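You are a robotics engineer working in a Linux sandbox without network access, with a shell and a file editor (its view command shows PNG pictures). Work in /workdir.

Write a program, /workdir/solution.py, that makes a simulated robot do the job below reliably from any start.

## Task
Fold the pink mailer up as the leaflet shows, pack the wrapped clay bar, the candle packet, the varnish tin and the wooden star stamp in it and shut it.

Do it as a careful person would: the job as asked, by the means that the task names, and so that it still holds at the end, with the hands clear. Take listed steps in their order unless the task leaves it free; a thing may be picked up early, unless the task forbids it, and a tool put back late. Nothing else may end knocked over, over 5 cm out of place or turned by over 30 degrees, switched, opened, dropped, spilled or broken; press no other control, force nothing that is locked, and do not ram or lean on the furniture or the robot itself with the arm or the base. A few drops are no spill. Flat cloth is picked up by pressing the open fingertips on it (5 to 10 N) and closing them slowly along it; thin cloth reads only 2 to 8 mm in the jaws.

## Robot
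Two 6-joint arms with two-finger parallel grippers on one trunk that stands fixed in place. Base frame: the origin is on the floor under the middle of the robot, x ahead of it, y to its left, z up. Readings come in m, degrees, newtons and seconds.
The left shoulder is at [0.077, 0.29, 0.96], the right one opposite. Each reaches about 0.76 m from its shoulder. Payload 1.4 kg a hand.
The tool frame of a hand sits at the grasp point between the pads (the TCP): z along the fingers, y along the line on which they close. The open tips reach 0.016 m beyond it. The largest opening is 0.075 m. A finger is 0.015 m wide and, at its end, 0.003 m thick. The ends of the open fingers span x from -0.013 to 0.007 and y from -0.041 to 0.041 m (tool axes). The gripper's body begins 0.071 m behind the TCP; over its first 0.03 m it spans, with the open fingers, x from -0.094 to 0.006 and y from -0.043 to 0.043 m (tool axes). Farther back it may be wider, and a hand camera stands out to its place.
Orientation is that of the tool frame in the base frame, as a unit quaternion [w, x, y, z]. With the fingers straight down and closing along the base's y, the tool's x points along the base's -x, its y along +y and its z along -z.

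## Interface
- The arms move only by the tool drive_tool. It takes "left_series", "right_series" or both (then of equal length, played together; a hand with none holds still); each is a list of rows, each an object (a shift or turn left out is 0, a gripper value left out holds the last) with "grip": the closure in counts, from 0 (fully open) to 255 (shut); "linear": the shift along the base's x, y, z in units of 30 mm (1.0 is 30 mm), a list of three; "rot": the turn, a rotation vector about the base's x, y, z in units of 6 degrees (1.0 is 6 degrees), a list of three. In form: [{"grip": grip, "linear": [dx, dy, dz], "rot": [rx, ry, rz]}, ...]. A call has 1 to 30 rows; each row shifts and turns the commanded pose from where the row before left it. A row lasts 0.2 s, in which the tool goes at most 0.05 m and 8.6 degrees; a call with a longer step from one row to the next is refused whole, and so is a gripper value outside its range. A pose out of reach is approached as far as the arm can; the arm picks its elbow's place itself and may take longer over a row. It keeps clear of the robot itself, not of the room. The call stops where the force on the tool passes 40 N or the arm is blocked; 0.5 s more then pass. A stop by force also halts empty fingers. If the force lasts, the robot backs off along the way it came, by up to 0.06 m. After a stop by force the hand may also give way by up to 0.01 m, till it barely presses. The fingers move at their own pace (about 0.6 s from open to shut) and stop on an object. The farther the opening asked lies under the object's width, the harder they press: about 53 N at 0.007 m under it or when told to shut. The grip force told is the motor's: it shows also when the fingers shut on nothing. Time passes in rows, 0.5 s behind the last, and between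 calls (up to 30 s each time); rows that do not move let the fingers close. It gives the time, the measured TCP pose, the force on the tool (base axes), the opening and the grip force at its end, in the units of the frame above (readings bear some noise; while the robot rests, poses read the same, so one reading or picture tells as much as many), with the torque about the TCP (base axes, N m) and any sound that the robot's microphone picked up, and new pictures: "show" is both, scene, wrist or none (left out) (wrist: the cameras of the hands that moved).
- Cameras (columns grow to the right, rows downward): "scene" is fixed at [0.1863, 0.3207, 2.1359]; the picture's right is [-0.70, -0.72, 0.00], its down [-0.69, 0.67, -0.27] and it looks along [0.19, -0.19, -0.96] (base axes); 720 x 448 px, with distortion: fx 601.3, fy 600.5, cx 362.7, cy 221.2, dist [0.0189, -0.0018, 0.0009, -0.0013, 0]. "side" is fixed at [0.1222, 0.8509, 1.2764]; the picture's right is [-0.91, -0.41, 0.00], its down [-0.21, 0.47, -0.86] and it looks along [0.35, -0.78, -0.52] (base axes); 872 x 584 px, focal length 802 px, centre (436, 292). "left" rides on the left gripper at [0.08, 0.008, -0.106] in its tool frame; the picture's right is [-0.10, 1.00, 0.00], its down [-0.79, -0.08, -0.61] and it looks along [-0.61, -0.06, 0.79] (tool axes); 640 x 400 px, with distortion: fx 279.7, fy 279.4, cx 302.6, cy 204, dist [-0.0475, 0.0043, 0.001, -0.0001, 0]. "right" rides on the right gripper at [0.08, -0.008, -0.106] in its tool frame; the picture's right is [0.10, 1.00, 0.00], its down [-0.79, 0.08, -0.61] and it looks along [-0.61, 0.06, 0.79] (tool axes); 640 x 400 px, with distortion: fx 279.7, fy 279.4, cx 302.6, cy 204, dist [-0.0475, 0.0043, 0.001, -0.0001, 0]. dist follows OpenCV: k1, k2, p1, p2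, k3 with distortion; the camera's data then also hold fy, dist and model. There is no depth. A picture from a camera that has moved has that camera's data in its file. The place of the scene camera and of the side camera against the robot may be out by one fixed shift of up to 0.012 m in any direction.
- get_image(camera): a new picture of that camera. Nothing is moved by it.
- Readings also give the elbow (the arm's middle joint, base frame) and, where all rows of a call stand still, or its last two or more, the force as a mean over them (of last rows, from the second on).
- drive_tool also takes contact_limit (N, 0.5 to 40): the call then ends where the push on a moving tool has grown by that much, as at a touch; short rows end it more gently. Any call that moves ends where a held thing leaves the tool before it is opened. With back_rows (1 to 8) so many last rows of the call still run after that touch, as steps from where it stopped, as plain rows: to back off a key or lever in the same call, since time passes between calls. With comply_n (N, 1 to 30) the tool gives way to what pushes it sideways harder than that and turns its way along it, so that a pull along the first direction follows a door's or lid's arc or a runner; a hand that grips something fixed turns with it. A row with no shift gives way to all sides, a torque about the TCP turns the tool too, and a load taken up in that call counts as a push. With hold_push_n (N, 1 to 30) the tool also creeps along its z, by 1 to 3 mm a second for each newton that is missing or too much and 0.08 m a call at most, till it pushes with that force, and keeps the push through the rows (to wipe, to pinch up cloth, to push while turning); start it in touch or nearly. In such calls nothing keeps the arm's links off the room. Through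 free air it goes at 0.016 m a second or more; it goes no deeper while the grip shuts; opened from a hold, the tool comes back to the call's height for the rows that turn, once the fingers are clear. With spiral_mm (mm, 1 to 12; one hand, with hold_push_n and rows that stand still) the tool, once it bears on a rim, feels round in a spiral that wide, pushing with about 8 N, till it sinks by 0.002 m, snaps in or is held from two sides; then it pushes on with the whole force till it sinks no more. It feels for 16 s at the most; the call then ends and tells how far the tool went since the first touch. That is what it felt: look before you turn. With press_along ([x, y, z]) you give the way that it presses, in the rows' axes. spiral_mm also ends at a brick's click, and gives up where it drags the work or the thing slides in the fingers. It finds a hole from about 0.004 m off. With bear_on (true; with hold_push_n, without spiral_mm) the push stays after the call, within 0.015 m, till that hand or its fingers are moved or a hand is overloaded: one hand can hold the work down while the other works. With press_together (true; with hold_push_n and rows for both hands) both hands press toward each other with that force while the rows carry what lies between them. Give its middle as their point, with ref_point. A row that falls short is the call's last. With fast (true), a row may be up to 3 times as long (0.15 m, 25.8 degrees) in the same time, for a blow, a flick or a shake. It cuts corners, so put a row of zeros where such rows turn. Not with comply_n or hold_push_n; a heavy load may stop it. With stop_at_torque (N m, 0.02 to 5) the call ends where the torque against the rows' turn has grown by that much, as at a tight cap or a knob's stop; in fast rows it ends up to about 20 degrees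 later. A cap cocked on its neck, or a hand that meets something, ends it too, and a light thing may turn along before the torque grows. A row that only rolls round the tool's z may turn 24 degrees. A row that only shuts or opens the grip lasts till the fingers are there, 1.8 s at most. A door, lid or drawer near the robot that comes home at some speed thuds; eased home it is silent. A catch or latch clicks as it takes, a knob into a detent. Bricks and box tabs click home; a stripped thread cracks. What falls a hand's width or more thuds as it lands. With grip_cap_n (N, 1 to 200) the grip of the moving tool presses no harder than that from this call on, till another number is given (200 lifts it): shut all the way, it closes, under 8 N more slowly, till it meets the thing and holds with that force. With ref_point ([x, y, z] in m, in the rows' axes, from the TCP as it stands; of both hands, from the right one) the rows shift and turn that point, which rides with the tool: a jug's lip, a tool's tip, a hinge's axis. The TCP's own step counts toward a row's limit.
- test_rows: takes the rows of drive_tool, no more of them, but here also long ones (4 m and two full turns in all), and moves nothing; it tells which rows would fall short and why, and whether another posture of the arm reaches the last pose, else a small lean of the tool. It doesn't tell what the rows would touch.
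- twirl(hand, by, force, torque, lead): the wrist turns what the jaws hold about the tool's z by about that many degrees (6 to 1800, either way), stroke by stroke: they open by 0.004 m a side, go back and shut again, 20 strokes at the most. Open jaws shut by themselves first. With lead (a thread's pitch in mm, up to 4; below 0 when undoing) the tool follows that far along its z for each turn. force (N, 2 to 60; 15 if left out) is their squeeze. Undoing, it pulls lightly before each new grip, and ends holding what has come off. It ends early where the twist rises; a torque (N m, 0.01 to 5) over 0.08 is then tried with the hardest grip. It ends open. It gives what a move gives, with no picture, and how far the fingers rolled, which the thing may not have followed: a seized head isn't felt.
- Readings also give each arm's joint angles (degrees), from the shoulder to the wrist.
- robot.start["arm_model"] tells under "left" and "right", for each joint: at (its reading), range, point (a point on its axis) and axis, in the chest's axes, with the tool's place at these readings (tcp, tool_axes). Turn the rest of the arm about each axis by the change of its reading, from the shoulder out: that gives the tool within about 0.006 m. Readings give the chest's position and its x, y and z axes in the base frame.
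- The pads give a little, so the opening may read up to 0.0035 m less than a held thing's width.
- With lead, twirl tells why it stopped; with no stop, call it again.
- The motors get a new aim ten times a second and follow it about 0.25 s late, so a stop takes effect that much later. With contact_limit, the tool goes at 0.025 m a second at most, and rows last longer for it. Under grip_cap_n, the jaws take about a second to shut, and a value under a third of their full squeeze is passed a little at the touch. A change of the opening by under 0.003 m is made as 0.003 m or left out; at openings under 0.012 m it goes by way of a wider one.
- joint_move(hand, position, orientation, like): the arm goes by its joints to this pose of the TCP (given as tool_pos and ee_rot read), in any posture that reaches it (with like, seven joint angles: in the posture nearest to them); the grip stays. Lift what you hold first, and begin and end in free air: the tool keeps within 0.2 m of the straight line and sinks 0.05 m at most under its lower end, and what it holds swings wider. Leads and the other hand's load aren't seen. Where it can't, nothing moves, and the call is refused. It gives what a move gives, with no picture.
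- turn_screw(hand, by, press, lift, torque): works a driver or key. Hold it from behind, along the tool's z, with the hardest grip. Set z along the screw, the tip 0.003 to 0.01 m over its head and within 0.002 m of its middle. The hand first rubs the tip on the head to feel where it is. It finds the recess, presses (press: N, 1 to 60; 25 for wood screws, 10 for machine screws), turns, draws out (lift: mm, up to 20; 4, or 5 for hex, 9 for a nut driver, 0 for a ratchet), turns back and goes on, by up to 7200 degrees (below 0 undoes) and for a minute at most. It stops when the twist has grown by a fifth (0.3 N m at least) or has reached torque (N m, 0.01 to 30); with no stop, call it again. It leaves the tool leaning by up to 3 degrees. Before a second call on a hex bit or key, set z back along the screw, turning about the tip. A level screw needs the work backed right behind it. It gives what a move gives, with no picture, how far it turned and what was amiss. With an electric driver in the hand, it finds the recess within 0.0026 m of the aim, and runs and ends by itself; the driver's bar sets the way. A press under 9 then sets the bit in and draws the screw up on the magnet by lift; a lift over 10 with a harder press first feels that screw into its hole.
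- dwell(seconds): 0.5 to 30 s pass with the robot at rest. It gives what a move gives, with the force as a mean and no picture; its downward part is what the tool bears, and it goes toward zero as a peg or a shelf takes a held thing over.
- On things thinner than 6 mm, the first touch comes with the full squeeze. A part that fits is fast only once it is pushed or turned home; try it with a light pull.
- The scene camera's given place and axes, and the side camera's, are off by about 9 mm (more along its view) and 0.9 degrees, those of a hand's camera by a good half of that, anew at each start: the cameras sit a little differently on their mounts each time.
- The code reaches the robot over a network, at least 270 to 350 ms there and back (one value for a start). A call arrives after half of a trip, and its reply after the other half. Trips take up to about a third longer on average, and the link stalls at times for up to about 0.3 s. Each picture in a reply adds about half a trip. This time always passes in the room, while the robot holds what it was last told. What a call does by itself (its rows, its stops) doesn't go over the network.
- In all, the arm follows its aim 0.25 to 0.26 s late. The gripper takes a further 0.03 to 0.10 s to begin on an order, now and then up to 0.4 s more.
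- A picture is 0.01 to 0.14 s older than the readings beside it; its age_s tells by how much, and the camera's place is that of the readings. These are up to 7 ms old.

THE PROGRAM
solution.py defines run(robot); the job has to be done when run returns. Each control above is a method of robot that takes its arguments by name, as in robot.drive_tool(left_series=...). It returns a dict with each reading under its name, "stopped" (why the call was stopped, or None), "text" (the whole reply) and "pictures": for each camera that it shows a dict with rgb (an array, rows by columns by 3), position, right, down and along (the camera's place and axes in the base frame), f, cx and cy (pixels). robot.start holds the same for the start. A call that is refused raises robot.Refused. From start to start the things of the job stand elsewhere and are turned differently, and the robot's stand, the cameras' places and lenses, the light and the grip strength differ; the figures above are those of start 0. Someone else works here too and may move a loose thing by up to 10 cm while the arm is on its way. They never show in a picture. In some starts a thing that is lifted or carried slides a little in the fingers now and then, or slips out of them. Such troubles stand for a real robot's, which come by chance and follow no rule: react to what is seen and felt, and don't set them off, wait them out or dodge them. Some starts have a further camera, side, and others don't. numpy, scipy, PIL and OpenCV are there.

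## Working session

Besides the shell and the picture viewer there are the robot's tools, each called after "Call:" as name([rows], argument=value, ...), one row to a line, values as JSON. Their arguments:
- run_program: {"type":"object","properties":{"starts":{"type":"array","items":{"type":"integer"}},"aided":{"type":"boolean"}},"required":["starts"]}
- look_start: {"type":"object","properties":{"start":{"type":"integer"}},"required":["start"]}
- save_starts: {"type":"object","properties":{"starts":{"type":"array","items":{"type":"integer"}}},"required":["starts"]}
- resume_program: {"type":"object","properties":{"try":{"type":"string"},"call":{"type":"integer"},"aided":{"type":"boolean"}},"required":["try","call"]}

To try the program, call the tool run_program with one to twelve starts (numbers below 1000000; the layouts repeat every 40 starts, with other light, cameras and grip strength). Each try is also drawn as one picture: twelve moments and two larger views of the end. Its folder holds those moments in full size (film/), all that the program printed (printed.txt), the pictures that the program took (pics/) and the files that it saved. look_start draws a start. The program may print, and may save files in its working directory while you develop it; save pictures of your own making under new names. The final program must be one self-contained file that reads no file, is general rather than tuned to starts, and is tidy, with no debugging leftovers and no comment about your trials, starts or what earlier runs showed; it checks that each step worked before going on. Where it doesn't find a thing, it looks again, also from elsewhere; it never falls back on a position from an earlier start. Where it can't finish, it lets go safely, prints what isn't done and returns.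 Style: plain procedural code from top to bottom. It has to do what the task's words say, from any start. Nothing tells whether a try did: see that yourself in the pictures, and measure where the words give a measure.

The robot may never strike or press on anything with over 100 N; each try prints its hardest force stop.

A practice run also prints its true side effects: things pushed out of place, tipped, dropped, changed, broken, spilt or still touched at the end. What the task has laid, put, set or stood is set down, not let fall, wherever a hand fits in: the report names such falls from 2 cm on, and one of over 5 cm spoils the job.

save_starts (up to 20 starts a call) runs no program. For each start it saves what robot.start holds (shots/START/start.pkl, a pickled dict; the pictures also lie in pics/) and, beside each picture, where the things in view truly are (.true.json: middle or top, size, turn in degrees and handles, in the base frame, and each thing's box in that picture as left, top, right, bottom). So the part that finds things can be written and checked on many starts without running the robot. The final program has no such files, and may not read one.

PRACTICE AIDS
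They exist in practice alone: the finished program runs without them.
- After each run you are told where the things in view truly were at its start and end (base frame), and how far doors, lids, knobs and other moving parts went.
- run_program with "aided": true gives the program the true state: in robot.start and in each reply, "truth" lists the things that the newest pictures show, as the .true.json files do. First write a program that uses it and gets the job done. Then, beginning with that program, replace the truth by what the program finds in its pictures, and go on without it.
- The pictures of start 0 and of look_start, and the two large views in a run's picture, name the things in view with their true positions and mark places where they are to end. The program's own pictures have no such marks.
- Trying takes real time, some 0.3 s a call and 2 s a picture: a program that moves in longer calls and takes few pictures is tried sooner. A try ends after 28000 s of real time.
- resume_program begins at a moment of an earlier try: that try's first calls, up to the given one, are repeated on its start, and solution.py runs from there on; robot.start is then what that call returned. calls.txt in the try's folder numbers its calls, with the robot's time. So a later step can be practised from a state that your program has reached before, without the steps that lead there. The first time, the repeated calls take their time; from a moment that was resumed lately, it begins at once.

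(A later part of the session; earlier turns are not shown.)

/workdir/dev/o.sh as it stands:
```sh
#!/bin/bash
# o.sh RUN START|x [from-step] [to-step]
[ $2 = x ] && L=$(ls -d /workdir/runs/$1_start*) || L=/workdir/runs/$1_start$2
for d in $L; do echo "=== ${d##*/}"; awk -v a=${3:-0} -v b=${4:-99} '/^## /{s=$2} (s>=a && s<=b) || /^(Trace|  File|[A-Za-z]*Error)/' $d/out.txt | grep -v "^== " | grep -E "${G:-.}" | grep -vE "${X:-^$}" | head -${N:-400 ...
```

Call:
run_program(starts=[1,2,3,8,9,10,12,16,18,21,24,34], aided=true)

```text
start 1: the program ran to its end; ended at 1545 s after 722 calls; force stops 0; side effects: none; picture: runs/088_start1/film.png
truly, at the start (base frame, m): pink mailer middle [0.382, -0.031, 0.741], turned -111.0 degrees; wrapped clay bar middle [0.3, 0.255, 0.749], turned -34.0 degrees; pink mailer inside top [0.386, -0.033, 0.743], turned -111.0 degrees; candle packet middle [0.47, 0.27, 0.749], turned -3.0 degrees; varnish tin middle [0.443, -0.276, 0.749], turned -22.0 degrees; wooden star stamp middle [0.429, -0.359, 0.749], turned 30.0 degrees; pink mailer right inner wall middle [0.314, -0.206, 0.741], turned to 0.0 degrees (shut 90.0, open 0.0); pink mailer right wall top middle [0.325, -0.176, 0.741], turned to 0.0 degrees (shut 90.0, open 0.0); pink mailer right outer wall middle [0.337, -0.146, 0.741], turned to -0.0 degrees (shut 90.0, open 0.0); pink mailer right back ear middle [0.419, -0.169, 0.741], turned to 0.0 degrees (shut 90.0, open 0.0); pink mailer right front ear middle [0.261, -0.107, 0.741], turned to -0.0 degrees (shut 90.0, open 0.0); pink mailer left front ear middle [0.345, 0.107, 0.741], turned to -0.0 degrees (shut 90.0, open 0.0); pink mailer right lid wing middle [0.504, -0.19, 0.741], turned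 to 0.0 degrees (shut 90.0, open 0.0); pink mailer back wall middle [0.462, -0.063, 0.741], turned to -0.0 degrees (shut 90.0, open 0.0); pink mailer front wall middle [0.302, 0.0, 0.741], turned to 0.0 degrees (shut 90.0, open 0.0); pink mailer left outer wall middle [0.427, 0.083, 0.741], turned to -0.0 degrees (shut 90.0, open 0.0)
truly, at the end (base frame, m): pink mailer middle [0.424, 0.001, 0.741], turned -67.0 degrees; wrapped clay bar middle [0.434, 0.039, 0.752], turned 113.0 degrees; pink mailer inside top [0.428, 0.002, 0.743], turned -67.0 degrees; candle packet middle [0.383, 0.017, 0.752], turned 113.0 degrees; varnish tin middle [0.458, -0.034, 0.752], turned 43.0 degrees; wooden star stamp middle [0.415, -0.051, 0.752], turned 23.0 degrees; roller hand crank middle [0.394, 0.689, 0.761], turned -82.0 degrees; roller side plate middle [0.51, 0.719, 0.758], turned -90.0 degrees; cheek rest middle [0.51, 0.715, 0.746], turned -90.0 degrees
truly, parts that move: pink mailer right inner wall turns from 90 (shut) to 0 (open) degrees: 0 at the start, 0 to 110.5 on the way, 90.8 at the end; pink mailer right wall top turns from 90 (shut) to 0 (open) degrees: 0 at the start, 0 to 99.4 on the way, 88.5 at the end; pink mailer right outer wall turns from 90 (shut) to 0 (open) degrees: -0 at the start, -0 to 90.4 on the way, 89.5 at the end; pink mailer right back ear turns from 90 (shut) to 0 (open) degrees: 0 at the start, -2.5 to 150.4 on the way, 89.5 at the end; pink mailer right front ear turns from 90 (shut) to 0 (open) degrees: -0 at the start, -3.3 to 172 on the way, 89.5 at the end; pink mailer left front ear turns from 90 (shut) to 0 (open) degrees: -0 at the start, -3.3 to 164.9 on the way, 89.5 at the end; pink mailer right lid wing turns from 90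 (shut) to 0 (open) degrees: 0 at the start, 0 to 172 on the way, 102.1 at the end; pink mailer back wall turns from 90 (shut) to 0 (open) degrees: -0 at the start, -0 to 141.4 on the way, 90.9 at the end

start 2: the program ran to its end; ended at 959 s after 446 calls; force stops 0; side effects: none; picture: runs/088_start2/film.png
truly, at the start (base frame, m): pink mailer middle [0.474, 0.039, 0.741], turned -58.0 degrees; wrapped clay bar middle [0.413, 0.441, 0.749], turned 101.0 degrees; pink mailer inside top [0.477, 0.041, 0.743], turned -58.0 degrees; candle packet middle [0.723, 0.311, 0.749], turned 90.0 degrees; varnish tin middle [0.378, -0.139, 0.749], turned 5.0 degrees; wooden star stamp middle [0.47, -0.213, 0.749], turned -57.0 degrees; pink mailer left inner wall middle [0.375, 0.199, 0.741], turned to 0.0 degrees (shut 90.0, open 0.0); pink mailer left wall top middle [0.392, 0.171, 0.741], turned to 0.0 degrees (shut 90.0, open 0.0); pink mailer left outer wall middle [0.409, 0.144, 0.741], turned to -0.0 degrees (shut 90.0, open 0.0); pink mailer left back ear middle [0.486, 0.181, 0.741], turned to 0.0 degrees (shut 90.0, open 0.0); pink mailer left front ear middle [0.342, 0.092, 0.741], turned to -0.0 degrees (shut 90.0, open 0.0); pink mailer left lid wing middle [0.565, 0.217, 0.741], turned to 0.0 degrees (shut 90.0, open 0.0); pink mailer back wall middle [0.547, 0.084, 0.741], turned to -0.0 degrees (shut 90.0, open 0.0); pink mailer front wall middle [0.401, -0.006, 0.741], turned to 0.0 degrees (shut 90.0, open 0.0); pink mailer lid middle [0.619, 0.129, 0.741], turned to -0.0 degrees (shut 90.0, open 0.0); pink mailer tuck flap middle [0.688, 0.171, 0.741], turned to -0.0 degrees (shut 90.0, open 0.0)
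truly, at the end (base frame, m): pink mailer middle [0.423, 0.001, 0.741], turned -86.0 degrees; wrapped clay bar middle [0.413, 0.441, 0.749], turned 101.0 degrees; pink mailer inside top [0.427, 0.001, 0.743], turned -86.0 degrees; candle packet middle [0.49, 0.367, 0.749], turned 143.0 degrees; varnish tin middle [0.394, -0.376, 0.749], turned 6.0 degrees; wooden star stamp middle [0.514, -0.356, 0.749], turned -52.0 degrees; pink mailer left front ear middle [0.381, 0.088, 0.774], turned to 91.8 degrees (shut 90.0, open 0.0); pink mailer left wall top middle [0.414, 0.145, 0.778], turned to 1.0 degrees (shut 90.0, open 0.0); pink mailer left inner wall middle [0.412, 0.17, 0.798], turned to 1.1 degrees (shut 90.0, open 0.0); pink mailer right front ear middle [0.392, -0.09, 0.774], turned to 92.8 degrees (shut 90.0, open 0.0); pink mailer left outer wall middle [0.416, 0.118, 0.759], turned to 36.1 degrees (shut 90.0, open 0.0); pink mailer front wall middle [0.362, -0.003, 0.77], turned to 80.1 degrees (shut 90.0, open 0.0); pink mailer right inner wall middle [0.434, -0.163, 0.804], turned to 1.0 degrees (shut 90.0, open 0.0); pink mailer right wall top middle [0.432, -0.139, 0.782], turned to 1.0 degrees (shut 90.0, open 0.0); pink mailer left back ear middle [0.467, 0.105, 0.777], turned to 65.0 degrees (shut 90.0, open 0.0); pink mailer right outer wall middle [0.431, -0.114, 0.761], turned to 40.9 degrees (shut 90.0, open 0.0)
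truly, parts that move: pink mailer left inner wall turns from 90 (shut) to 0 (open) degrees: 0 at the start, 0 to 7.2 on the way, 1.1 at the end; pink mailer left wall top turns from 90 (shut) to 0 (open) degrees: 0 at the start, -0.1 to 8.2 on the way, 1 at the end; pink mailer left outer wall turns from 90 (shut) to 0 (open) degrees: -0 at the start, -0 to 86.5 on the way, 36.1 at the end; pink mailer left back ear turns from 90 (shut) to 0 (open) degrees: 0 at the start, -3 to 150.1 on the way, 65 at the end; pink mailer left front ear turns from 90 (shut) to 0 (open) degrees: -0 at the start, -21.3 to 172 on the way, 91.8 at the end; pink mailer left lid wing turns from 90 (shut) to 0 (open) degrees: 0 at the start, 0 to 0.1 on the way, 0 at the end; pink mailer back wall turns from 90 (shut) to 0 (open) degrees: -0 at the start, -0 to 141.4 on the way, 60.4 at the end; pink mailer front wall turns from 90 (shut) to 0 (open) degrees: 0 at the start, 0 to 144.3 on the way, 80.1 at the end

start 3: the program ran to its end; ended at 1237 s after 577 calls; force stops 0; side effects: kit box right front ear is still touched; kit box right back ear is still touched; kit box front is still touched; picture: runs/088_start3/film.png
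truly, at the start (base frame, m): pink mailer middle [0.378, -0.062, 0.741], turned -104.0 degrees; wrapped clay bar middle [0.477, 0.336, 0.749], turned 65.0 degrees; pink mailer inside top [0.382, -0.063, 0.743], turned -104.0 degrees; candle packet middle [0.522, 0.149, 0.749], turned -167.0 degrees; varnish tin middle [0.474, -0.356, 0.749], turned 78.0 degrees; wooden star stamp middle [0.252, -0.297, 0.749], turned 94.0 degrees; pink mailer right front ear middle [0.267, -0.152, 0.741], turned to -0.0 degrees (shut 90.0, open 0.0); pink mailer right outer wall middle [0.347, -0.181, 0.741], turned to -0.0 degrees (shut 90.0, open 0.0); pink mailer right wall top middle [0.339, -0.213, 0.741], turned to 0.0 degrees (shut 90.0, open 0.0); pink mailer right inner wall middle [0.331, -0.244, 0.741], turned to 0.0 degrees (shut 90.0, open 0.0); pink mailer front wall middle [0.295, -0.041, 0.741], turned to 0.0 degrees (shut 90.0, open 0.0); pink mailer right back ear middle [0.431, -0.195, 0.741], turned to 0.0 degrees (shut 90.0, open 0.0); pink mailer back wall middle [0.461, -0.084, 0.741], turned to -0.0 degrees (shut 90.0, open 0.0); roller hand crank middle [0.394, 0.639, 0.761], turned -82.0 degrees; pink mailer left front ear middle [0.325, 0.07, 0.741], turned to -0.0 degrees (shut 90.0, open 0.0); pink mailer right lid wing middle [0.518, -0.205, 0.741], turned to 0.0 degrees (shut 90.0, open 0.0)
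truly, at the end (base frame, m): pink mailer middle [0.423, -0.037, 0.742], turned -92.0 degrees; wrapped clay bar middle [0.477, 0.336, 0.749], turned 65.0 degrees; pink mailer inside top [0.427, -0.037, 0.743], turned -92.0 degrees; candle packet middle [0.381, 0.392, 0.749], turned -119.0 degrees; varnish tin middle [0.474, -0.356, 0.749], turned 78.0 degrees; wooden star stamp middle [0.374, -0.381, 0.749], turned 29.0 degrees; pink mailer right outer wall middle [0.419, -0.153, 0.761], turned to 40.5 degrees (shut 90.0, open 0.0); pink mailer right front ear middle [0.387, -0.125, 0.77], turned to 90.9 degrees (shut 90.0, open 0.0); pink mailer right back ear middle [0.452, -0.128, 0.77], turned to 90.7 degrees (shut 90.0, open 0.0); pink mailer right wall top middle [0.417, -0.178, 0.782], turned to 0.8 degrees (shut 90.0, open 0.0); pink mailer right inner wall middle [0.416, -0.202, 0.804], turned to 0.8 degrees (shut 90.0, open 0.0); pink mailer front wall middle [0.366, -0.034, 0.771], turned to 88.4 degrees (shut 90.0, open 0.0); pink mailer back wall middle [0.481, -0.039, 0.772], turned to 88.5 degrees (shut 90.0, open 0.0); pink mailer left inner wall middle [0.427, 0.065, 0.804], turned to 69.7 degrees (shut 90.0, open 0.0); pink mailer right lid wing middle [0.506, -0.144, 0.848], turned to 0.0 degrees (shut 90.0, open 0.0); pink mailer left wall top middle [0.429, 0.093, 0.792], turned to 41.0 degrees (shut 90.0, open 0.0)
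truly, parts that move: pink mailer right front ear turns from 90 (shut) to 0 (open) degrees: -0 at the start, -20 to 172 on the way, 90.9 at the end; pink mailer right outer wall turns from 90 (shut) to 0 (open) degrees: -0 at the start, -0.9 to 88.5 on the way, 40.5 at the end; pink mailer right wall top turns from 90 (shut) to 0 (open) degrees: 0 at the start, 0 to 8 on the way, 0.8 at the end; pink mailer right inner wall turns from 90 (shut) to 0 (open) degrees: 0 at the start, 0 to 7 on the way, 0.8 at the end; pink mailer front wall turns from 90 (shut) to 0 (open) degrees: 0 at the start, -1.6 to 143.8 on the way, 88.4 at the end; pink mailer right back ear turns from 90 (shut) to 0 (open) degrees: 0 at the start, -4.9 to 155.4 on the way, 90.7 at the end; pink mailer back wall turns from 90 (shut) to 0 (open) degrees: -0 at the start, -0 to 142.2 on the way, 88.5 at the end; pink mailer left front ear turns from 90 (shut) to 0 (open) degrees: -0 at the start, -20 to 172 on the way, 89.3 at the end

start 8: the program ran to its end; ended at 1522 s after 689 calls; force stops 0; side effects: none; picture: runs/088_start8/film.png
truly, at the start (base frame, m): pink mailer middle [0.372, -0.091, 0.741], turned -84.0 degrees; wrapped clay bar middle [0.271, 0.173, 0.749], turned 40.0 degrees; pink mailer inside top [0.376, -0.09, 0.743], turned -84.0 degrees; candle packet middle [0.559, 0.143, 0.749], turned -90.0 degrees; varnish tin middle [0.474, -0.372, 0.749], turned 0.0 degrees; wooden star stamp middle [0.4, -0.418, 0.749], turned -36.0 degrees; pink mailer left front ear middle [0.277, 0.015, 0.741], turned to -0.0 degrees (shut 90.0, open 0.0); pink mailer right front ear middle [0.3, -0.213, 0.741], turned to -0.0 degrees (shut 90.0, open 0.0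); pink mailer right outer wall middle [0.385, -0.213, 0.741], turned to -0.0 degrees (shut 90.0, open 0.0); pink mailer right wall top middle [0.388, -0.246, 0.741], turned to 0.0 degrees (shut 90.0, open 0.0); pink mailer left outer wall middle [0.36, 0.032, 0.741], turned to -0.0 degrees (shut 90.0, open 0.0); pink mailer right inner wall middle [0.391, -0.278, 0.741], turned to 0.0 degrees (shut 90.0, open 0.0); pink mailer left wall top middle [0.357, 0.065, 0.741], turned to 0.0 degrees (shut 90.0, open 0.0); pink mailer left inner wall middle [0.353, 0.097, 0.741], turned to 0.0 degrees (shut 90.0, open 0.0); pink mailer front wall middle [0.287, -0.099, 0.741], turned to 0.0 degrees (shut 90.0, open 0.0); pink mailer right back ear middle [0.468, -0.196, 0.741], turned to 0.0 degrees (shut 90.0, open 0.0)
truly, at the end (base frame, m): pink mailer middle [0.429, -0.003, 0.741], turned -71.0 degrees; wrapped clay bar middle [0.436, 0.032, 0.752], turned 109.0 degrees; pink mailer inside top [0.433, -0.002, 0.743], turned -71.0 degrees; candle packet middle [0.39, 0.017, 0.752], turned 109.0 degrees; varnish tin middle [0.462, -0.04, 0.752], turned 35.0 degrees; wooden star stamp middle [0.416, -0.056, 0.752], turned 19.0 degrees; roller hand crank middle [0.394, 0.589, 0.761], turned -82.0 degrees; roller side plate middle [0.51, 0.619, 0.758], turned -90.0 degrees; cheek rest middle [0.51, 0.615, 0.746], turned -90.0 degrees
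truly, parts that move: pink mailer left front ear turns from 90 (shut) to 0 (open) degrees: -0 at the start, -19.8 to 172 on the way, 89.5 at the end; pink mailer right front ear turns from 90 (shut) to 0 (open) degrees: -0 at the start, -19.8 to 169.8 on the way, 89.5 at the end; pink mailer right outer wall turns from 90 (shut) to 0 (open) degrees: -0 at the start, -0 to 90.4 on the way, 89.5 at the end; pink mailer right wall top turns from 90 (shut) to 0 (open) degrees: 0 at the start, -0.1 to 99.2 on the way, 87.2 at the end; pink mailer left outer wall turns from 90 (shut) to 0 (open) degrees: -0 at the start, -0 to 90.4 on the way, 89.5 at the end; pink mailer right inner wall turns from 90 (shut) to 0 (open) degrees: 0 at the start, 0 to 111.9 on the way, 92.1 at the end; pink mailer left wall top turns from 90 (shut) to 0 (open) degrees: 0 at the start, 0 to 99.4 on the way, 89.7 at the end; pink mailer left inner wall turns from 90 (shut) to 0 (open) degrees: 0 at the start, 0 to 106.3 on the way, 89.6 at the end

start 9: the simulator could not run this start; take another

start 10: the program ran to its end; ended at 1414 s after 652 calls; force stops 0; side effects: none; picture: runs/088_start10/film.png
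truly, at the start (base frame, m): pink mailer middle [0.449, -0.016, 0.741], turned 117.0 degrees; wrapped clay bar middle [0.47, 0.36, 0.749], turned -136.0 degrees; pink mailer inside top [0.446, -0.018, 0.743], turned 117.0 degrees; candle packet middle [0.382, 0.271, 0.749], turned 111.0 degrees; varnish tin middle [0.434, -0.398, 0.749], turned -111.0 degrees; wooden star stamp middle [0.382, -0.253, 0.749], turned 42.0 degrees; pink mailer left lid wing middle [0.344, -0.186, 0.741], turned to 0.0 degrees (shut 90.0, open 0.0); pink mailer left back ear middle [0.426, -0.157, 0.741], turned to 0.0 degrees (shut 90.0, open 0.0); pink mailer lid middle [0.297, -0.094, 0.741], turned to -0.0 degrees (shut 90.0, open 0.0); pink mailer back wall middle [0.372, -0.055, 0.741], turned to -0.0 degrees (shut 90.0, open 0.0); pink mailer tuck flap middle [0.225, -0.13, 0.741], turned to -0.0 degrees (shut 90.0, open 0.0); pink mailer right inner wall middle [0.364, 0.151, 0.741], turned to 0.0 degrees (shut 90.0, open 0.0); pink mailer left outer wall middle [0.505, -0.126, 0.741], turned to -0.0 degrees (shut 90.0, open 0.0); pink mailer right wall top middle [0.379, 0.123, 0.741], turned to 0.0 degrees (shut 90.0, open 0.0); pink mailer left wall top middle [0.52, -0.155, 0.741], turned to 0.0 degrees (shut 90.0, open 0.0); pink mailer right back ear middle [0.322, 0.048, 0.741], turned to 0.0 degrees (shut 90.0, open 0.0)
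truly, at the end (base frame, m): pink mailer middle [0.432, -0.013, 0.741], turned -70.0 degrees; wrapped clay bar middle [0.442, 0.025, 0.752], turned -70.0 degrees; pink mailer inside top [0.435, -0.011, 0.743], turned -70.0 degrees; candle packet middle [0.401, 0.009, 0.752], turned -74.0 degrees; varnish tin middle [0.465, -0.047, 0.752], turned -73.0 degrees; wooden star stamp middle [0.419, -0.063, 0.752], turned 110.0 degrees; roller side plate middle [0.56, 0.669, 0.758], turned -90.0 degrees; cheek rest middle [0.56, 0.665, 0.746], turned -90.0 degrees
truly, parts that move: pink mailer left lid wing turns from 90 (shut) to 0 (open) degrees: 0 at the start, 0 to 172 on the way, 103.2 at the end; pink mailer left back ear turns from 90 (shut) to 0 (open) degrees: 0 at the start, -3.9 to 143.5 on the way, 89.5 at the end; pink mailer lid turns from 90 (shut) to 0 (open) degrees: -0 at the start, -62.2 to 91.5 on the way, 91.5 at the end; pink mailer back wall turns from 90 (shut) to 0 (open) degrees: -0 at the start, -0 to 142 on the way, 90.9 at the end; pink mailer tuck flap turns from 90 (shut) to 0 (open) degrees: -0 at the start, -3.9 to 127.1 on the way, 88.1 at the end; pink mailer right inner wall turns from 90 (shut) to 0 (open) degrees: 0 at the start, 0 to 108.5 on the way, 90.9 at the end; pink mailer left outer wall turns from 90 (shut) to 0 (open) degrees: -0 at the start, -0 to 90.4 on the way, 89.5 at the end; pink mailer right wall top turns from 90 (shut) to 0 (open) degrees: 0 at the start, 0 to 99 on the way, 88.4 at the end

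start 12: the simulator could not run this start; take another

start 16: the program ran to its end; ended at 1678 s after 757 calls; force stops 0; side effects: none; picture: runs/088_start16/film.png
truly, at the start (base frame, m): pink mailer middle [0.418, -0.123, 0.741], turned -82.0 degrees; wrapped clay bar middle [0.364, 0.184, 0.749], turned -120.0 degrees; pink mailer inside top [0.422, -0.122, 0.743], turned -82.0 degrees; candle packet middle [0.508, 0.237, 0.749], turned -62.0 degrees; varnish tin middle [0.553, -0.482, 0.749], turned 60.0 degrees; wooden star stamp middle [0.491, -0.378, 0.749], turned -142.0 degrees; pink mailer left front ear middle [0.318, -0.02, 0.741], turned to -0.0 degrees (shut 90.0, open 0.0); pink mailer left wall top middle [0.397, 0.032, 0.741], turned to 0.0 degrees (shut 90.0, open 0.0); pink mailer left inner wall middle [0.393, 0.064, 0.741], turned to 0.0 degrees (shut 90.0, open 0.0); pink mailer left outer wall middle [0.401, -0.001, 0.741], turned to -0.0 degrees (shut 90.0, open 0.0); pink mailer front wall middle [0.333, -0.134, 0.741], turned to 0.0 degrees (shut 90.0, open 0.0); pink mailer left back ear middle [0.486, 0.002, 0.741], turned to 0.0 degrees (shut 90.0, open 0.0); pink mailer back wall middle [0.503, -0.111, 0.741], turned to -0.0 degrees (shut 90.0, open 0.0); pink mailer right front ear middle [0.349, -0.248, 0.741], turned to -0.0 degrees (shut 90.0, open 0.0); pink mailer left lid wing middle [0.574, 0.003, 0.741], turned to 0.0 degrees (shut 90.0, open 0.0); pink mailer right outer wall middle [0.434, -0.245, 0.741], turned to -0.0 degrees (shut 90.0, open 0.0)
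truly, at the end (base frame, m): pink mailer middle [0.416, -0.002, 0.741], turned -70.0 degrees; wrapped clay bar middle [0.423, 0.033, 0.752], turned -67.0 degrees; pink mailer inside top [0.42, -0.001, 0.743], turned -70.0 degrees; candle packet middle [0.382, 0.018, 0.752], turned 102.0 degrees; varnish tin middle [0.451, -0.039, 0.752], turned 93.0 degrees; wooden star stamp middle [0.401, -0.056, 0.752], turned 20.0 degrees; pink mailer lid middle [0.417, -0.002, 0.798], turned to 91.5 degrees (shut 90.0, open 0.0); pink mailer right wall top middle [0.447, -0.087, 0.801], turned to 88.6 degrees (shut 90.0, open 0.0); pink mailer left wall top middle [0.386, 0.083, 0.801], turned to 88.6 degrees (shut 90.0, open 0.0); pink mailer right lid wing middle [0.443, -0.075, 0.777], turned to 101.0 degrees (shut 90.0, open 0.0); pink mailer front wall middle [0.363, -0.021, 0.771], turned to 89.4 degrees (shut 90.0, open 0.0); pink mailer tuck flap middle [0.366, -0.02, 0.77], turned to 88.1 degrees (shut 90.0, open 0.0); pink mailer right inner wall middle [0.446, -0.083, 0.772], turned to 90.7 degrees (shut 90.0, open 0.0); pink mailer right front ear middle [0.417, -0.098, 0.77], turned to 89.5 degrees (shut 90.0, open 0.0); pink mailer right outer wall middle [0.448, -0.09, 0.771], turned to 89.5 degrees (shut 90.0, open 0.0); pink mailer back wall middle [0.469, 0.017, 0.771], turned to 90.9 degrees (shut 90.0, open 0.0)
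truly, parts that move: pink mailer left front ear turns from 90 (shut) to 0 (open) degrees: -0 at the start, -6.5 to 172 on the way, 89.5 at the end; pink mailer left wall top turns from 90 (shut) to 0 (open) degrees: 0 at the start, 0 to 99.3 on the way, 88.6 at the end; pink mailer left inner wall turns from 90 (shut) to 0 (open) degrees: 0 at the start, 0 to 110.8 on the way, 90.7 at the end; pink mailer left outer wall turns from 90 (shut) to 0 (open) degrees: -0 at the start, -0 to 90.4 on the way, 89.5 at the end; pink mailer front wall turns from 90 (shut) to 0 (open) degrees: 0 at the start, 0 to 138 on the way, 89.4 at the end; pink mailer left back ear turns from 90 (shut) to 0 (open) degrees: 0 at the start, -10.3 to 148 on the way, 89.5 at the end; pink mailer back wall turns from 90 (shut) to 0 (open) degrees: -0 at the start, -0 to 142.4 on the way, 90.9 at the end; pink mailer right front ear turns from 90 (shut) to 0 (open) degrees: -0 at the start, -6.5 to 166.5 on the way, 89.5 at the end

start 18: the program ran to its end; ended at 972 s after 429 calls; force stops 0; side effects: none; picture: runs/088_start18/film.png
truly, at the start (base frame, m): pink mailer middle [0.329, -0.093, 0.741], turned -121.0 degrees; wrapped clay bar middle [0.485, 0.214, 0.749], turned 21.0 degrees; pink mailer inside top [0.332, -0.095, 0.743], turned -121.0 degrees; candle packet middle [0.334, 0.141, 0.749], turned -89.0 degrees; varnish tin middle [0.456, -0.411, 0.749], turned 22.0 degrees; wooden star stamp middle [0.34, -0.361, 0.749], turned -55.0 degrees; pink mailer left front ear middle [0.315, 0.049, 0.741], turned to -0.0 degrees (shut 90.0, open 0.0); pink mailer front wall middle [0.255, -0.05, 0.741], turned to 0.0 degrees (shut 90.0, open 0.0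); pink mailer left outer wall middle [0.392, 0.013, 0.741], turned to -0.0 degrees (shut 90.0, open 0.0); pink mailer left wall top middle [0.408, 0.041, 0.741], turned to 0.0 degrees (shut 90.0, open 0.0); pink mailer left inner wall middle [0.425, 0.069, 0.741], turned to 0.0 degrees (shut 90.0, open 0.0); pink mailer right back ear middle [0.343, -0.235, 0.741], turned to 0.0 degrees (shut 90.0, open 0.0); pink mailer right outer wall middle [0.266, -0.199, 0.741], turned to -0.0 degrees (shut 90.0, open 0.0); pink mailer right wall top middle [0.249, -0.227, 0.741], turned to 0.0 degrees (shut 90.0, open 0.0); pink mailer right inner wall middle [0.233, -0.255, 0.741], turned to 0.0 degrees (shut 90.0, open 0.0); pink mailer right lid wing middle [0.423, -0.27, 0.741], turned to 0.0 degrees (shut 90.0, open 0.0)
truly, at the end (base frame, m): pink mailer middle [0.436, -0.004, 0.741], turned -91.0 degrees; wrapped clay bar middle [0.423, 0.38, 0.749], turned 58.0 degrees; pink mailer inside top [0.44, -0.004, 0.743], turned -91.0 degrees; candle packet middle [0.324, 0.361, 0.749], turned 57.0 degrees; varnish tin middle [0.456, -0.411, 0.749], turned 22.0 degrees; wooden star stamp middle [0.34, -0.361, 0.749], turned -55.0 degrees; pink mailer right front ear middle [0.397, -0.093, 0.774], turned to 89.8 degrees (shut 90.0, open 0.0); pink mailer right inner wall middle [0.433, -0.171, 0.8], turned to 1.1 degrees (shut 90.0, open 0.0); pink mailer right wall top middle [0.433, -0.146, 0.78], turned to 1.1 degrees (shut 90.0, open 0.0); pink mailer left front ear middle [0.4, 0.085, 0.774], turned to 94.2 degrees (shut 90.0, open 0.0); pink mailer right outer wall middle [0.434, -0.12, 0.76], turned to 37.5 degrees (shut 90.0, open 0.0); pink mailer left inner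 wall middle [0.438, 0.161, 0.804], turned to 1.0 degrees (shut 90.0, open 0.0); pink mailer front wall middle [0.374, -0.003, 0.77], turned to 80.0 degrees (shut 90.0, open 0.0); pink mailer left wall top middle [0.438, 0.137, 0.782], turned to 1.0 degrees (shut 90.0, open 0.0); pink mailer right back ear middle [0.485, -0.105, 0.777], turned to 64.4 degrees (shut 90.0, open 0.0); pink mailer left outer wall middle [0.438, 0.112, 0.761], turned to 40.2 degrees (shut 90.0, open 0.0)
truly, parts that move: pink mailer left front ear turns from 90 (shut) to 0 (open) degrees: -0 at the start, -19 to 172 on the way, 94.2 at the end; pink mailer front wall turns from 90 (shut) to 0 (open) degrees: 0 at the start, -0.1 to 143.4 on the way, 80 at the end; pink mailer left outer wall turns from 90 (shut) to 0 (open) degrees: -0 at the start, -0 to 85.7 on the way, 40.2 at the end; pink mailer left wall top turns from 90 (shut) to 0 (open) degrees: 0 at the start, 0 to 9.3 on the way, 1 at the end; pink mailer left inner wall turns from 90 (shut) to 0 (open) degrees: 0 at the start, 0 to 8.3 on the way, 1 at the end; pink mailer right back ear turns from 90 (shut) to 0 (open) degrees: 0 at the start, -6.5 to 148.3 on the way, 64.4 at the end; pink mailer right outer wall turns from 90 (shut) to 0 (open) degrees: -0 at the start, -0 to 87.8 on the way, 37.5 at the end; pink mailer right wall top turns from 90 (shut) to 0 (open) degrees: 0 at the start, 0 to 8.6 on the way, 1.1 at the end

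start 21: the program ran to its end; ended at 1496 s after 691 calls; force stops 0; side effects: none; picture: runs/088_start21/film.png
truly, at the start (base frame, m): pink mailer middle [0.429, 0.08, 0.741], turned 106.0 degrees; wrapped clay bar middle [0.248, 0.319, 0.749], turned -41.0 degrees; pink mailer inside top [0.425, 0.079, 0.743], turned 106.0 degrees; candle packet middle [0.344, 0.371, 0.749], turned -175.0 degrees; varnish tin middle [0.252, -0.403, 0.749], turned 136.0 degrees; wooden star stamp middle [0.445, -0.278, 0.749], turned -178.0 degrees; pink mailer right back ear middle [0.315, 0.167, 0.741], turned to 0.0 degrees (shut 90.0, open 0.0); pink mailer right outer wall middle [0.394, 0.198, 0.741], turned to -0.0 degrees (shut 90.0, open 0.0); pink mailer right wall top middle [0.385, 0.23, 0.741], turned to 0.0 degrees (shut 90.0, open 0.0); pink mailer right inner wall middle [0.376, 0.261, 0.741], turned to 0.0 degrees (shut 90.0, open 0.0); pink mailer left lid wing middle [0.294, -0.067, 0.741], turned to 0.0 degrees (shut 90.0, open 0.0); pink mailer left back ear middle [0.38, -0.054, 0.741], turned to 0.0 degrees (shut 90.0, open 0.0); pink mailer right lid wing middle [0.235, 0.132, 0.741], turned to 0.0 degrees (shut 90.0, open 0.0); pink mailer right front ear middle [0.478, 0.214, 0.741], turned to -0.0 degrees (shut 90.0, open 0.0); pink mailer back wall middle [0.346, 0.056, 0.741], turned to -0.0 degrees (shut 90.0, open 0.0); pink mailer lid middle [0.265, 0.032, 0.741], turned to -0.0 degrees (shut 90.0, open 0.0)
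truly, at the end (base frame, m): pink mailer middle [0.425, -0.009, 0.741], turned -70.0 degrees; wrapped clay bar middle [0.435, 0.029, 0.752], turned -70.0 degrees; pink mailer inside top [0.429, -0.008, 0.743], turned -70.0 degrees; candle packet middle [0.392, 0.013, 0.752], turned 103.0 degrees; varnish tin middle [0.46, -0.041, 0.752], turned -129.0 degrees; wooden star stamp middle [0.41, -0.057, 0.752], turned -70.0 degrees; roller hand crank middle [0.344, 0.689, 0.761], turned -82.0 degrees; roller side plate middle [0.46, 0.719, 0.758], turned -90.0 degrees; cheek rest middle [0.46, 0.715, 0.746], turned -90.0 degrees
truly, parts that move: pink mailer right back ear turns from 90 (shut) to 0 (open) degrees: 0 at the start, -2.2 to 152.8 on the way, 89.5 at the end; pink mailer right outer wall turns from 90 (shut) to 0 (open) degrees: -0 at the start, -0 to 90.4 on the way, 89.5 at the end; pink mailer right wall top turns from 90 (shut) to 0 (open) degrees: 0 at the start, 0 to 99.4 on the way, 89 at the end; pink mailer right inner wall turns from 90 (shut) to 0 (open) degrees: 0 at the start, 0 to 109.3 on the way, 90.3 at the end; pink mailer left lid wing turns from 90 (shut) to 0 (open) degrees: 0 at the start, 0 to 172 on the way, 103.3 at the end; pink mailer left back ear turns from 90 (shut) to 0 (open) degrees: 0 at the start, -8.3 to 153.1 on the way, 89.5 at the end; pink mailer right lid wing turns from 90 (shut) to 0 (open) degrees: 0 at the start, 0 to 172 on the way, 100.8 at the end; pink mailer right front ear turns from 90 (shut) to 0 (open) degrees: -0 at the start, -19.9 to 172 on the way, 89.5 at the end

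start 24: the simulator could not run this start; take another

start 34: the simulator could not run this start; take another
```

```bash
cd /workdir; ls runs | grep 088; for s in 9 12 24 34; do ls runs/088_start$s 2>/dev/null | head -5; tail -2 runs/088_start$s/out.txt | cut -c1-150; done; G="Setback|   at|^##  *17|Not done|folded, packed|stopped|clock|Trace|Error" dev/o.sh 088 x | cut -c1-170
```

```text
088_start1
088_start10
088_start12
088_start16
088_start18
088_start2
088_start21
088_start24
088_start3
088_start34
088_start8
088_start9
ck_01_113.0.pkl
ck_02_141.0.pkl
ck_03_179.4.pkl
ck_04_207.4.pkl
ck_05_239.9.pkl
[144] inspect v11 err[-0.7  0.1 -0.4]  || [428.6 -76.4  -1.4] 
[151] inspect v12 err[-0.3 -0.5 -0.1]  || [435.5 -71.2  -0.4] 
ck_01_102.5.pkl
ck_02_132.5.pkl
ck_03_167.1.pkl
ck_04_169.0.pkl
ck_05_198.3.pkl
[181] seat |r [ 42 254   4] e[-2 -1  0] F[ 0 -4 -9] w50.0 | 
[183] top |r [ 36 250  28] e[ 0  0 -2] F[ 2 -2  6] w50.3 | dM[0 0 0] t0 B=3 LID=4
ck_01_104.8.pkl
ck_02_133.7.pkl
ck_03_162.9.pkl
ck_04_164.9.pkl
ck_05_171.2.pkl
[115] inspect v7 err[-0.5 -0.4  0.4]  || [338.7 -61.4 -10.2] 
[122] inspect v8 err[-1.  -0.5 -0. ]  || [343.7 -62.4  -5.2] 
ck_01_109.7.pkl
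ck_02_140.0.pkl
ck_03_169.2.pkl
ck_04_171.1.pkl
ck_05_173.1.pkl
[122] inspect v8 err[-0.7  0.   0.5]  || [330.6  61.1 172.7] 
[129] inspect v9 err[-1.1  0.2  0.7]  || [327.6  62.1 173.7] 
=== 088_start1
Setback: the mailer has been moved
 at fold_ears:1716>hold_at_station:1653>hold_by_front:1624>check_unmoved:1144
Setback: the left ears and flap have not stayed
 at fold_ears:1729
Setback: the left ears and flap have not stayed
 at fold_ears:1729
## 17 shut_lid
The mailer is folded, packed and shut.
clock 1543.9 cpu 188.202558095
=== 088_start10
Setback: the candle packet has slipped out of the jaws
 at pack:2089>put_in:1310>carry:1253
## 17 shut_lid
The mailer is folded, packed and shut.
clock 1412.8 cpu 167.022218249
=== 088_start12
=== 088_start16
Setback: the right grip does not ease
 at lock_side:1844>squeeze_home:1796>slacken:1740
## 17 shut_lid
Setback: the lid has not stayed shut
 at shut_lid:2040
Setback: a move was cut short: out of reach
 at shut_lid:2035>travel:565
Setback: a move was cut short: out of reach
 at shut_lid:2035>travel:565
Setback: a move was cut short: out of reach
 at shut_lid:2035>travel:565
stopped early
=== 088_start18
Setback: the jaws have missed the ears
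 at lock_side:1837>clamp_ears:1754
Setback: the jaws have missed the ears
 at lock_side:1837>clamp_ears:1754
Setback: the jaws have missed the ears
 at lock_side:1837>clamp_ears:1754
Setback: the jaws have missed the ears
 at lock_side:1837>clamp_ears:1754
Not done: roll and lock the left wall; roll and lock the right wall; pack the clay bar; pack the candle packet; pack the varnish tin; pack the star stamp; see that all fo
clock 971.0 cpu 164.350233648
=== 088_start2
Setback: the jaws have missed the ears
 at lock_side:1837>clamp_ears:1754
Setback: the jaws have missed the ears
 at lock_side:1837>clamp_ears:1754
Setback: the jaws have missed the ears
 at lock_side:1837>clamp_ears:1754
Setback: the jaws have missed the ears
 at lock_side:1837>clamp_ears:1754
Not done: roll and lock the right wall; roll and lock the left wall; pack the clay bar; pack the candle packet; pack the varnish tin; pack the star stamp; see that all fo
clock 958.1 cpu 159.272203239
=== 088_start21
Setback: the jaws have missed the clay bar
 at clear_away:2065>park:1289>pick_up:1237
 ! 109 drive_tool stopped in row 7 (right hand): the held thing left the tool
Setback: the star stamp has slipped out of the jaws
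 at clear_away:2065>park:1290>carry:1253
## 17 shut_lid
Setback: there is no clear way for the right arm
 at shut_lid:2030>guide_tuck_in:1993>travel:563
The mailer is folded, packed and shut.
clock 1495.3 cpu 176.430316571
=== 088_start24
=== 088_start3
Setback: the mailer has been moved
 at fold_ears:1716>hold_at_station:1653>hold_by_front:1624>check_unmoved:1144
Setback: the left wall's tabs have not gone home
 at lock_side:1848
Setback: the left wall's tabs have not gone home
 at lock_side:1848
Setback: the left wall's tabs have not gone home
 at lock_side:1848
Setback: the left wall's tabs have not gone home
 at lock_side:1848
stopped early
=== 088_start34
=== 088_start8
Setback: the inner wall does not come home
 at lock_side:1844>squeeze_home:1795
## 17 shut_lid
 ! 654 drive_tool stopped in row 1 (right hand): the held thing left the tool
The mailer is folded, packed and shut.
clock 1521.5 cpu 171.748959723
=== 088_start9
```

```bash
cd /workdir && dmesg 2>/dev/null | tail -3; cat /sys/fs/cgroup/memory.events 2>/dev/null; free -m | head -2; tail -3 runs/088_start9/printed.txt; G="unmoved" dev/o.sh 088 x | tr '\n' ' ' | sed 's/===/\n===/g; s/unmoved//g' | cut -c1-420; echo; dev/o.sh 088 2 7 9 | head -60
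```

```text
               total        used        free      shared  buff/cache   available
Mem:            3984         380        3182          13         658        3604

=== 088_start1 [232]  5332 [2 12.1 0 ]  at fold_ears:1716>hold_at_station:1653>hold_by_front:1624>check_:1144 [243]  -1298 [-3.4 -2.2 0 ] [255]  47 [-2.2 -11.5 0 ] [304]  -419 [4 -2.5 0 ] [337]  -48 [1.4 -3 0 ] [366]  -115 [-1.7 -0.7 0 ] [463]  -673 [-1.7 -10.7 0 ] [517]  800 [8.2 -0.4 0 ] [541]  1741 [9.6 -0 0 ] [568]  1569 [15.3 1.8 0 ] [591]  1172 [14.4 -0.6 0 ] [606]  1128 [14.4 -0.6 0 ] 
=== 088_start10 [219]  724 [3.6 0.5 0 ] [231]  2540 [-2.4 4.9 0 ] [271]  -1109 [-1.5 1.6 0 ] [367]  -177 [-0.1 -2.5 0 ] [423]  -356 [-0.7 -1.7 0 ] [476]  -457 [-1.2 -3.9 0 ] [501]  -1088 [-2.6 -1.4 0 ] [524]  -906 [-2 2.7 0 ] [539]  -707 [-2 2.7 0 ] 
=== 088_start12 
=== 088_start16 [233]  1640 [0.5 -6.2 0 ] [245]  -1250 [-5.6 -1.6 0 ] [285]  93 [0.8 0.8 0 ] [377]  -755 [-5.4 -1.2 0 ] [456]  -1737 [-3.6 -1.4 0 ] [525]  787 [2.7 -1 0 ] [548]  1508 [8.4 -2.8 0 ] [572]  985 [7.2 1 0 ] [596]  1380 [7.9 2.9 0 ] [611]  1437 [7.9 2.9 0 ] 
=== 088_start18 [213]  231 [0.4 1.4 0 ] [225]  2911 [-2.2 5.3 0 ] [265]  121 [3.9 -1.1 0 ] [339]  -862 [3.6 -2.1 0 ] [374]  -810 [3.8 -1.7 0 ] [408]  -575 [-1.8 -1.7 0 ] 
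=== 088_start2 [227]  765 [3.4 -2.4 0 ] [239]  1265 [-1.4 -2.8 0 ] [279]  -730 [-0 -2.9 0 ] [351]  -124 [-1 -1.2 0 ] [386]  -481 [-1.7 0.1 0 ] [423]  -213 [-1.2 -0 0 ] 
=== 088_start21 [260]  479 [3.5 9.4 0 ] [272]  -381 [1 4 0] [313]  782 [3 0.9 0 ] [408]  475 [4.9 0.9 0 ] [475]  1071 [4.4 -1.6 0 ] [498]  818 [4.3 -3.5 0 ] [521]  539 [3.4 -4.6 0 ] [545]  1039 [3.5 -3.7 0 ] [560]  971 [3.5 -3.7 0 ] 
=== 088_start24 
=== 088_start3 [214]  8499 [-0.8 16.6 0 ]  at fold_ears:1716>hold_at_station:1653>hold_by_front:1624>check_:1144 [225]  352 [0.1 -2.8 0 ] [237]  155 [-1.5 1.7 0 ] [277]  682 [1.9 -1.6 0 ] [385]  -359 [-1.4 -1.1 0 ] [458]  -113 [0.7 1.1 0 ] [524]  -125 [1.9 -2.2 0 ] 
=== 088_start34 
=== 088_start8 [228]  1507 [1.5 -7.5 0 ] [240]  -526 [-5.1 3.2 0 ] [281]  73 [2.3 0 0 ] [371]  24 [-1.5 -1.7 0 ] [433]  718 [3 -1.4 0 ] [489]  1307 [2.9 -1.2 0 ] [512]  748 [2.3 -3.8 0 ] [535]  640 [2.7 -1.3 0 ] [559]  1077 [3.2 1.2 0 ] [574]  939 [3.2 1.2 0 ] 
=== 088_start9 

=== 088_start2
## 7 fold_ears right
[227] unmoved 765 [3.4 -2.4 0 ]
[229] pinch front wall |r [51 -59 27] e[1 0 2] F[0 1 -3] w2.2 | 
[239] unmoved 1265 [-1.4 -2.8 0 ]
[241] pinch front wall |l [-50 -60 23] e[1 -1 -2] F[0 0 -2] w1.9 | 
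[249] inspect v11 err[2.1 -0.8 0 ] || [421.2 -0.1 -90.5] F=81 B=65 LFE=-7 LBE=-3 RFE=-7
[253] ear |r [53 -50 30] e[-5 -8 1] F[-1 -1 -2] w0.0 | dM[1 2 0] F=81 B=65 LFE=-7 RFE=171 RBE=-3
[259] ear |r [59 62 35] e[1 7 2] F[-5 5 -7] w0.0 | dM[1 2 0] F=81 B=44 LID=-28 LFE=-7 RFE=93 RBE=150
[267] raised |r [91 -2 94] e[-2 -2 2] F[-3 1 -1] w0.0 |l [-54 -61 22] e[-3 -3 -3] F[-1 0 -11] w1.9 | dM[2 -2 0] F=81 B=53 LFE=-8 RFE=93 RBE=88 RO=88 RT=6 RI=5
[272] inspect v12 err[-1.2 1.1 -0.4] || [425.2 -0.1 -89.5] F=81 B=53 LFE=-8 RFE=93
## 8 fold_ears left
[279] unmoved -730 [-0 -2.9 0 ]
[281] pinch front wall |r [48 -59 25] e[-2 0 0] F[1 0 0] w2.2 | 
[286] inspect v13 err[0.1 1 -0.1] RBE+8 || [425.2 -0.1 -89.5] F=80 B=54 LFE=-8 RFE=93 RBE=81 RO=44
[290] ear |l [-55 -50 30] e[3 -9 1] F[2 -2 -3] w0.0 | dM[-1 0 0] F=80 LFE=172 RFE=93 RBE=81 RO=44
[296] ear |l [-58 62 37] e[0 6 4] F[4 5 -7] w0.0 | dM[-1 0 0] F=80 B=46 LFE=95 LBE=150 RFE=93 RO=44
[301] nudge |l [-81 65 32] e[-5 0 2] F[4 -2 -1] w0.0 | dM[-1 0 0] t1 F=82 B=92 LFE=95 LBE=81 RFE=93 RBE=88 RO=42
[308] raised |l [-92 -3 95] e[1 -3 3] F[4 2 -1] w0.0 |r [52 -61 22] e[2 -2 -4] F[0 -1 -11] w2.2 | dM[-4 -2 1] F=81 LFE=95 LBE=88 LO=86 LT=6 LI=5 RFE=93 RBE=81 RO=42
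[313] inspect v14 err[-2.3 0.4 0.9] RBE+9 || [427.2 -3.2 -90.5] F=81 B=69 LFE=95 RFE=93 RBE=81 RO=42
## 9 lock_side right
[318] inspect v15 err[-1.7 0.3 1 ] RBE+9 || [427.2 -3.2 -90.5] F=87 B=69 LFE=95 RFE=93 RBE=81 RO=42
[324] light g9.4 |l [-90 15 26] e[0 -2 -1] F[1 3 -4] w2.5 | dM[0 -2 0] F=88 LFE=91 LBE=91 LO=43 RFE=93 RBE=81 RO=42
[329] firm 8 g11.2 |l [-91 5 7] e[-1 -2 3] F[0 2 -17] w2.8 | dM[0 -2 0] F=88 LFE=91 LBE=91 LO=43 RFE=93 RBE=82 RO=41
[333] light g33.5 |l [-90 14 25] e[2 -5 -2] F[0 3 -4] w0.9 | dM[1 -1 0] F=88 B=57 LFE=92 LBE=82 LO=40 RFE=93 RO=41
Setback: the jaws have missed the ears
 at lock_side:1837>clamp_ears:1754
[334] setback |l [-90 14 25] e[2 -5 -2] F[0 3 -4] w0.9 |r [48 -56 22] e[-2 1 -3] F[1 0 -10] w2.2 | dM[1 -1 0] F=88 B=57 LFE=92 LBE=82 LO=40 RFE=93 RO=41
[348] inspect v16 err[-1.1 1.3 0.7] B-9 LBE+11 LW+13 || [426.2 -2.1 -89.5] F=80 B=57 LID=-29 LFE=92 LBE=77 LO=40 RFE=93
[351] unmoved -124 [-1 -1.2 0 ]
[353] pinch front wall |r [50 -56 26] e[-1 1 1] F[1 -1 3] w2.2 | 
[358] inspect v17 err[-0.2 1.5 0.2] B-6 RBE+8 || [424.2 -2.1 -88.5] F=88 B=58 LFE=92 RFE=93 RBE=81 RO=41
[364] light g1.6 |l [-90 15 24] e[-1 -3 -3] F[1 2 -2] w1.9 | dM[-2 -1 0] F=88 B=60 LFE=89 LBE=74 LO=40 RFE=93 RO=41
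[368] light g52.9 |l [-91 15 23] e[0 -1 -3] F[0 1 -2] w0.9 | dM[-2 -1 0] F=88 LFE=88 LBE=71 LO=40 RFE=93 RBE=81 RO=41
Setback: the jaws have missed the ears
 at lock_side:1837>clamp_ears:1754
[369] setback |l [-91 15 23] e[0 -1 -3] F[0 1 -2] w0.9 |r [51 -57 23] e[1 -1 -3] F[0 0 -11] w2.2 | dM[-2 -1 0] F=88 LFE=88 LBE=71 LO=40 RFE=93 RBE=81 RO=41
[383] inspect v18 err[0.5 0 0.6] LBE+18 || [425.2 -2.1 -88.5] F=80 B=60 LID=-30 LFE=88 LBE=71 LO=36 RFE=93
[386] unmoved -481 [-1.7 0.1 0 ]
[388] pinch front wall |r [49 -56 26] e[-1 1 0] F[1 0 2] w2.2 | 
[393] inspect v19 err[-0.3 0.6 0.4] RBE+7 || [425.2 -2.1 -87.5] F=88 B=60 LFE=88 RFE=93 RBE=81 RO=41
[399] light g1.4 |l [-90 15 25] e[0 -1 -1] F[0 2 -3] w1.9 | dM[-1 0 0] F=88 B=60 LFE=91 LBE=71 LO=36 RFE=93 RO=41
[403] light g58.5 |l [-89 16 25] e[0 -1 -3] F[0 2 -2] w0.6 | dM[-1 0 0] F=89 B=60 LFE=91 LBE=71 LO=36 RFE=93 RO=41
Setback: the jaws have missed the ears
 at lock_side:1837>clamp_ears:1754
[404] setback |l [-89 16 25] e[0 -1 -3] F[0 2 -2] w0.6 |r [50 -57 21] e[0 -2 -4] F[0 0 -11] w2.2 | dM[-1 0 0] F=89 B=60 LFE=91 LBE=71 LO=36 RFE=93 RO=41
[420] inspect v20 err[0.1 0.2 0.5] LBE+24 || [425.2 -2.1 -87.5] F=80 B=60 LID=-30 LFE=91 LBE=65 LO=36 RFE=93
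[423] unmoved -213 [-1.2 -0 0 ]
[425] pinch front wall |r [51 -57 27] e[0 1 2] F[0 -1 2] w2.2 | 
[432] inspect v21 err[-0.5 0.2 0.3] RBE+6 || [424.2 -3.1 -86.5] F=88 B=60 LFE=91 RFE=93 RBE=81 RO=41
[438] light g3.2 |l [-90 16 26] e[1 -1 -1] F[0 3 -5] w1.5 | dM[0 0 0] F=88 B=60 LFE=92 LBE=65 LO=36 RFE=93 RO=41
Setback: the jaws have missed the ears
 at lock_side:1837>clamp_ears:1754
[439] setback |l [-90 16 26] e[1 -1 -1] F[0 3 -5] w1.5 |r [50 -57 24] e[2 -2 -2] F[0 0 -10] w2.2 | dM[0 0 0] F=88 B=60 LFE=92 LBE=65 LO=36 RFE=93 RO=41
Not done: roll and lock the right wall; roll and lock the left wall; pack the clay bar; pack the candle packet; pack the varnish tin; pack the star stamp; see that all four things are in; fold the lid
[446] END | dM[0 0 0] F=80 LFE=92 LBE=65 LO=36 RFE=93 RO=41
clock 958.1 cpu 159.272203239
```

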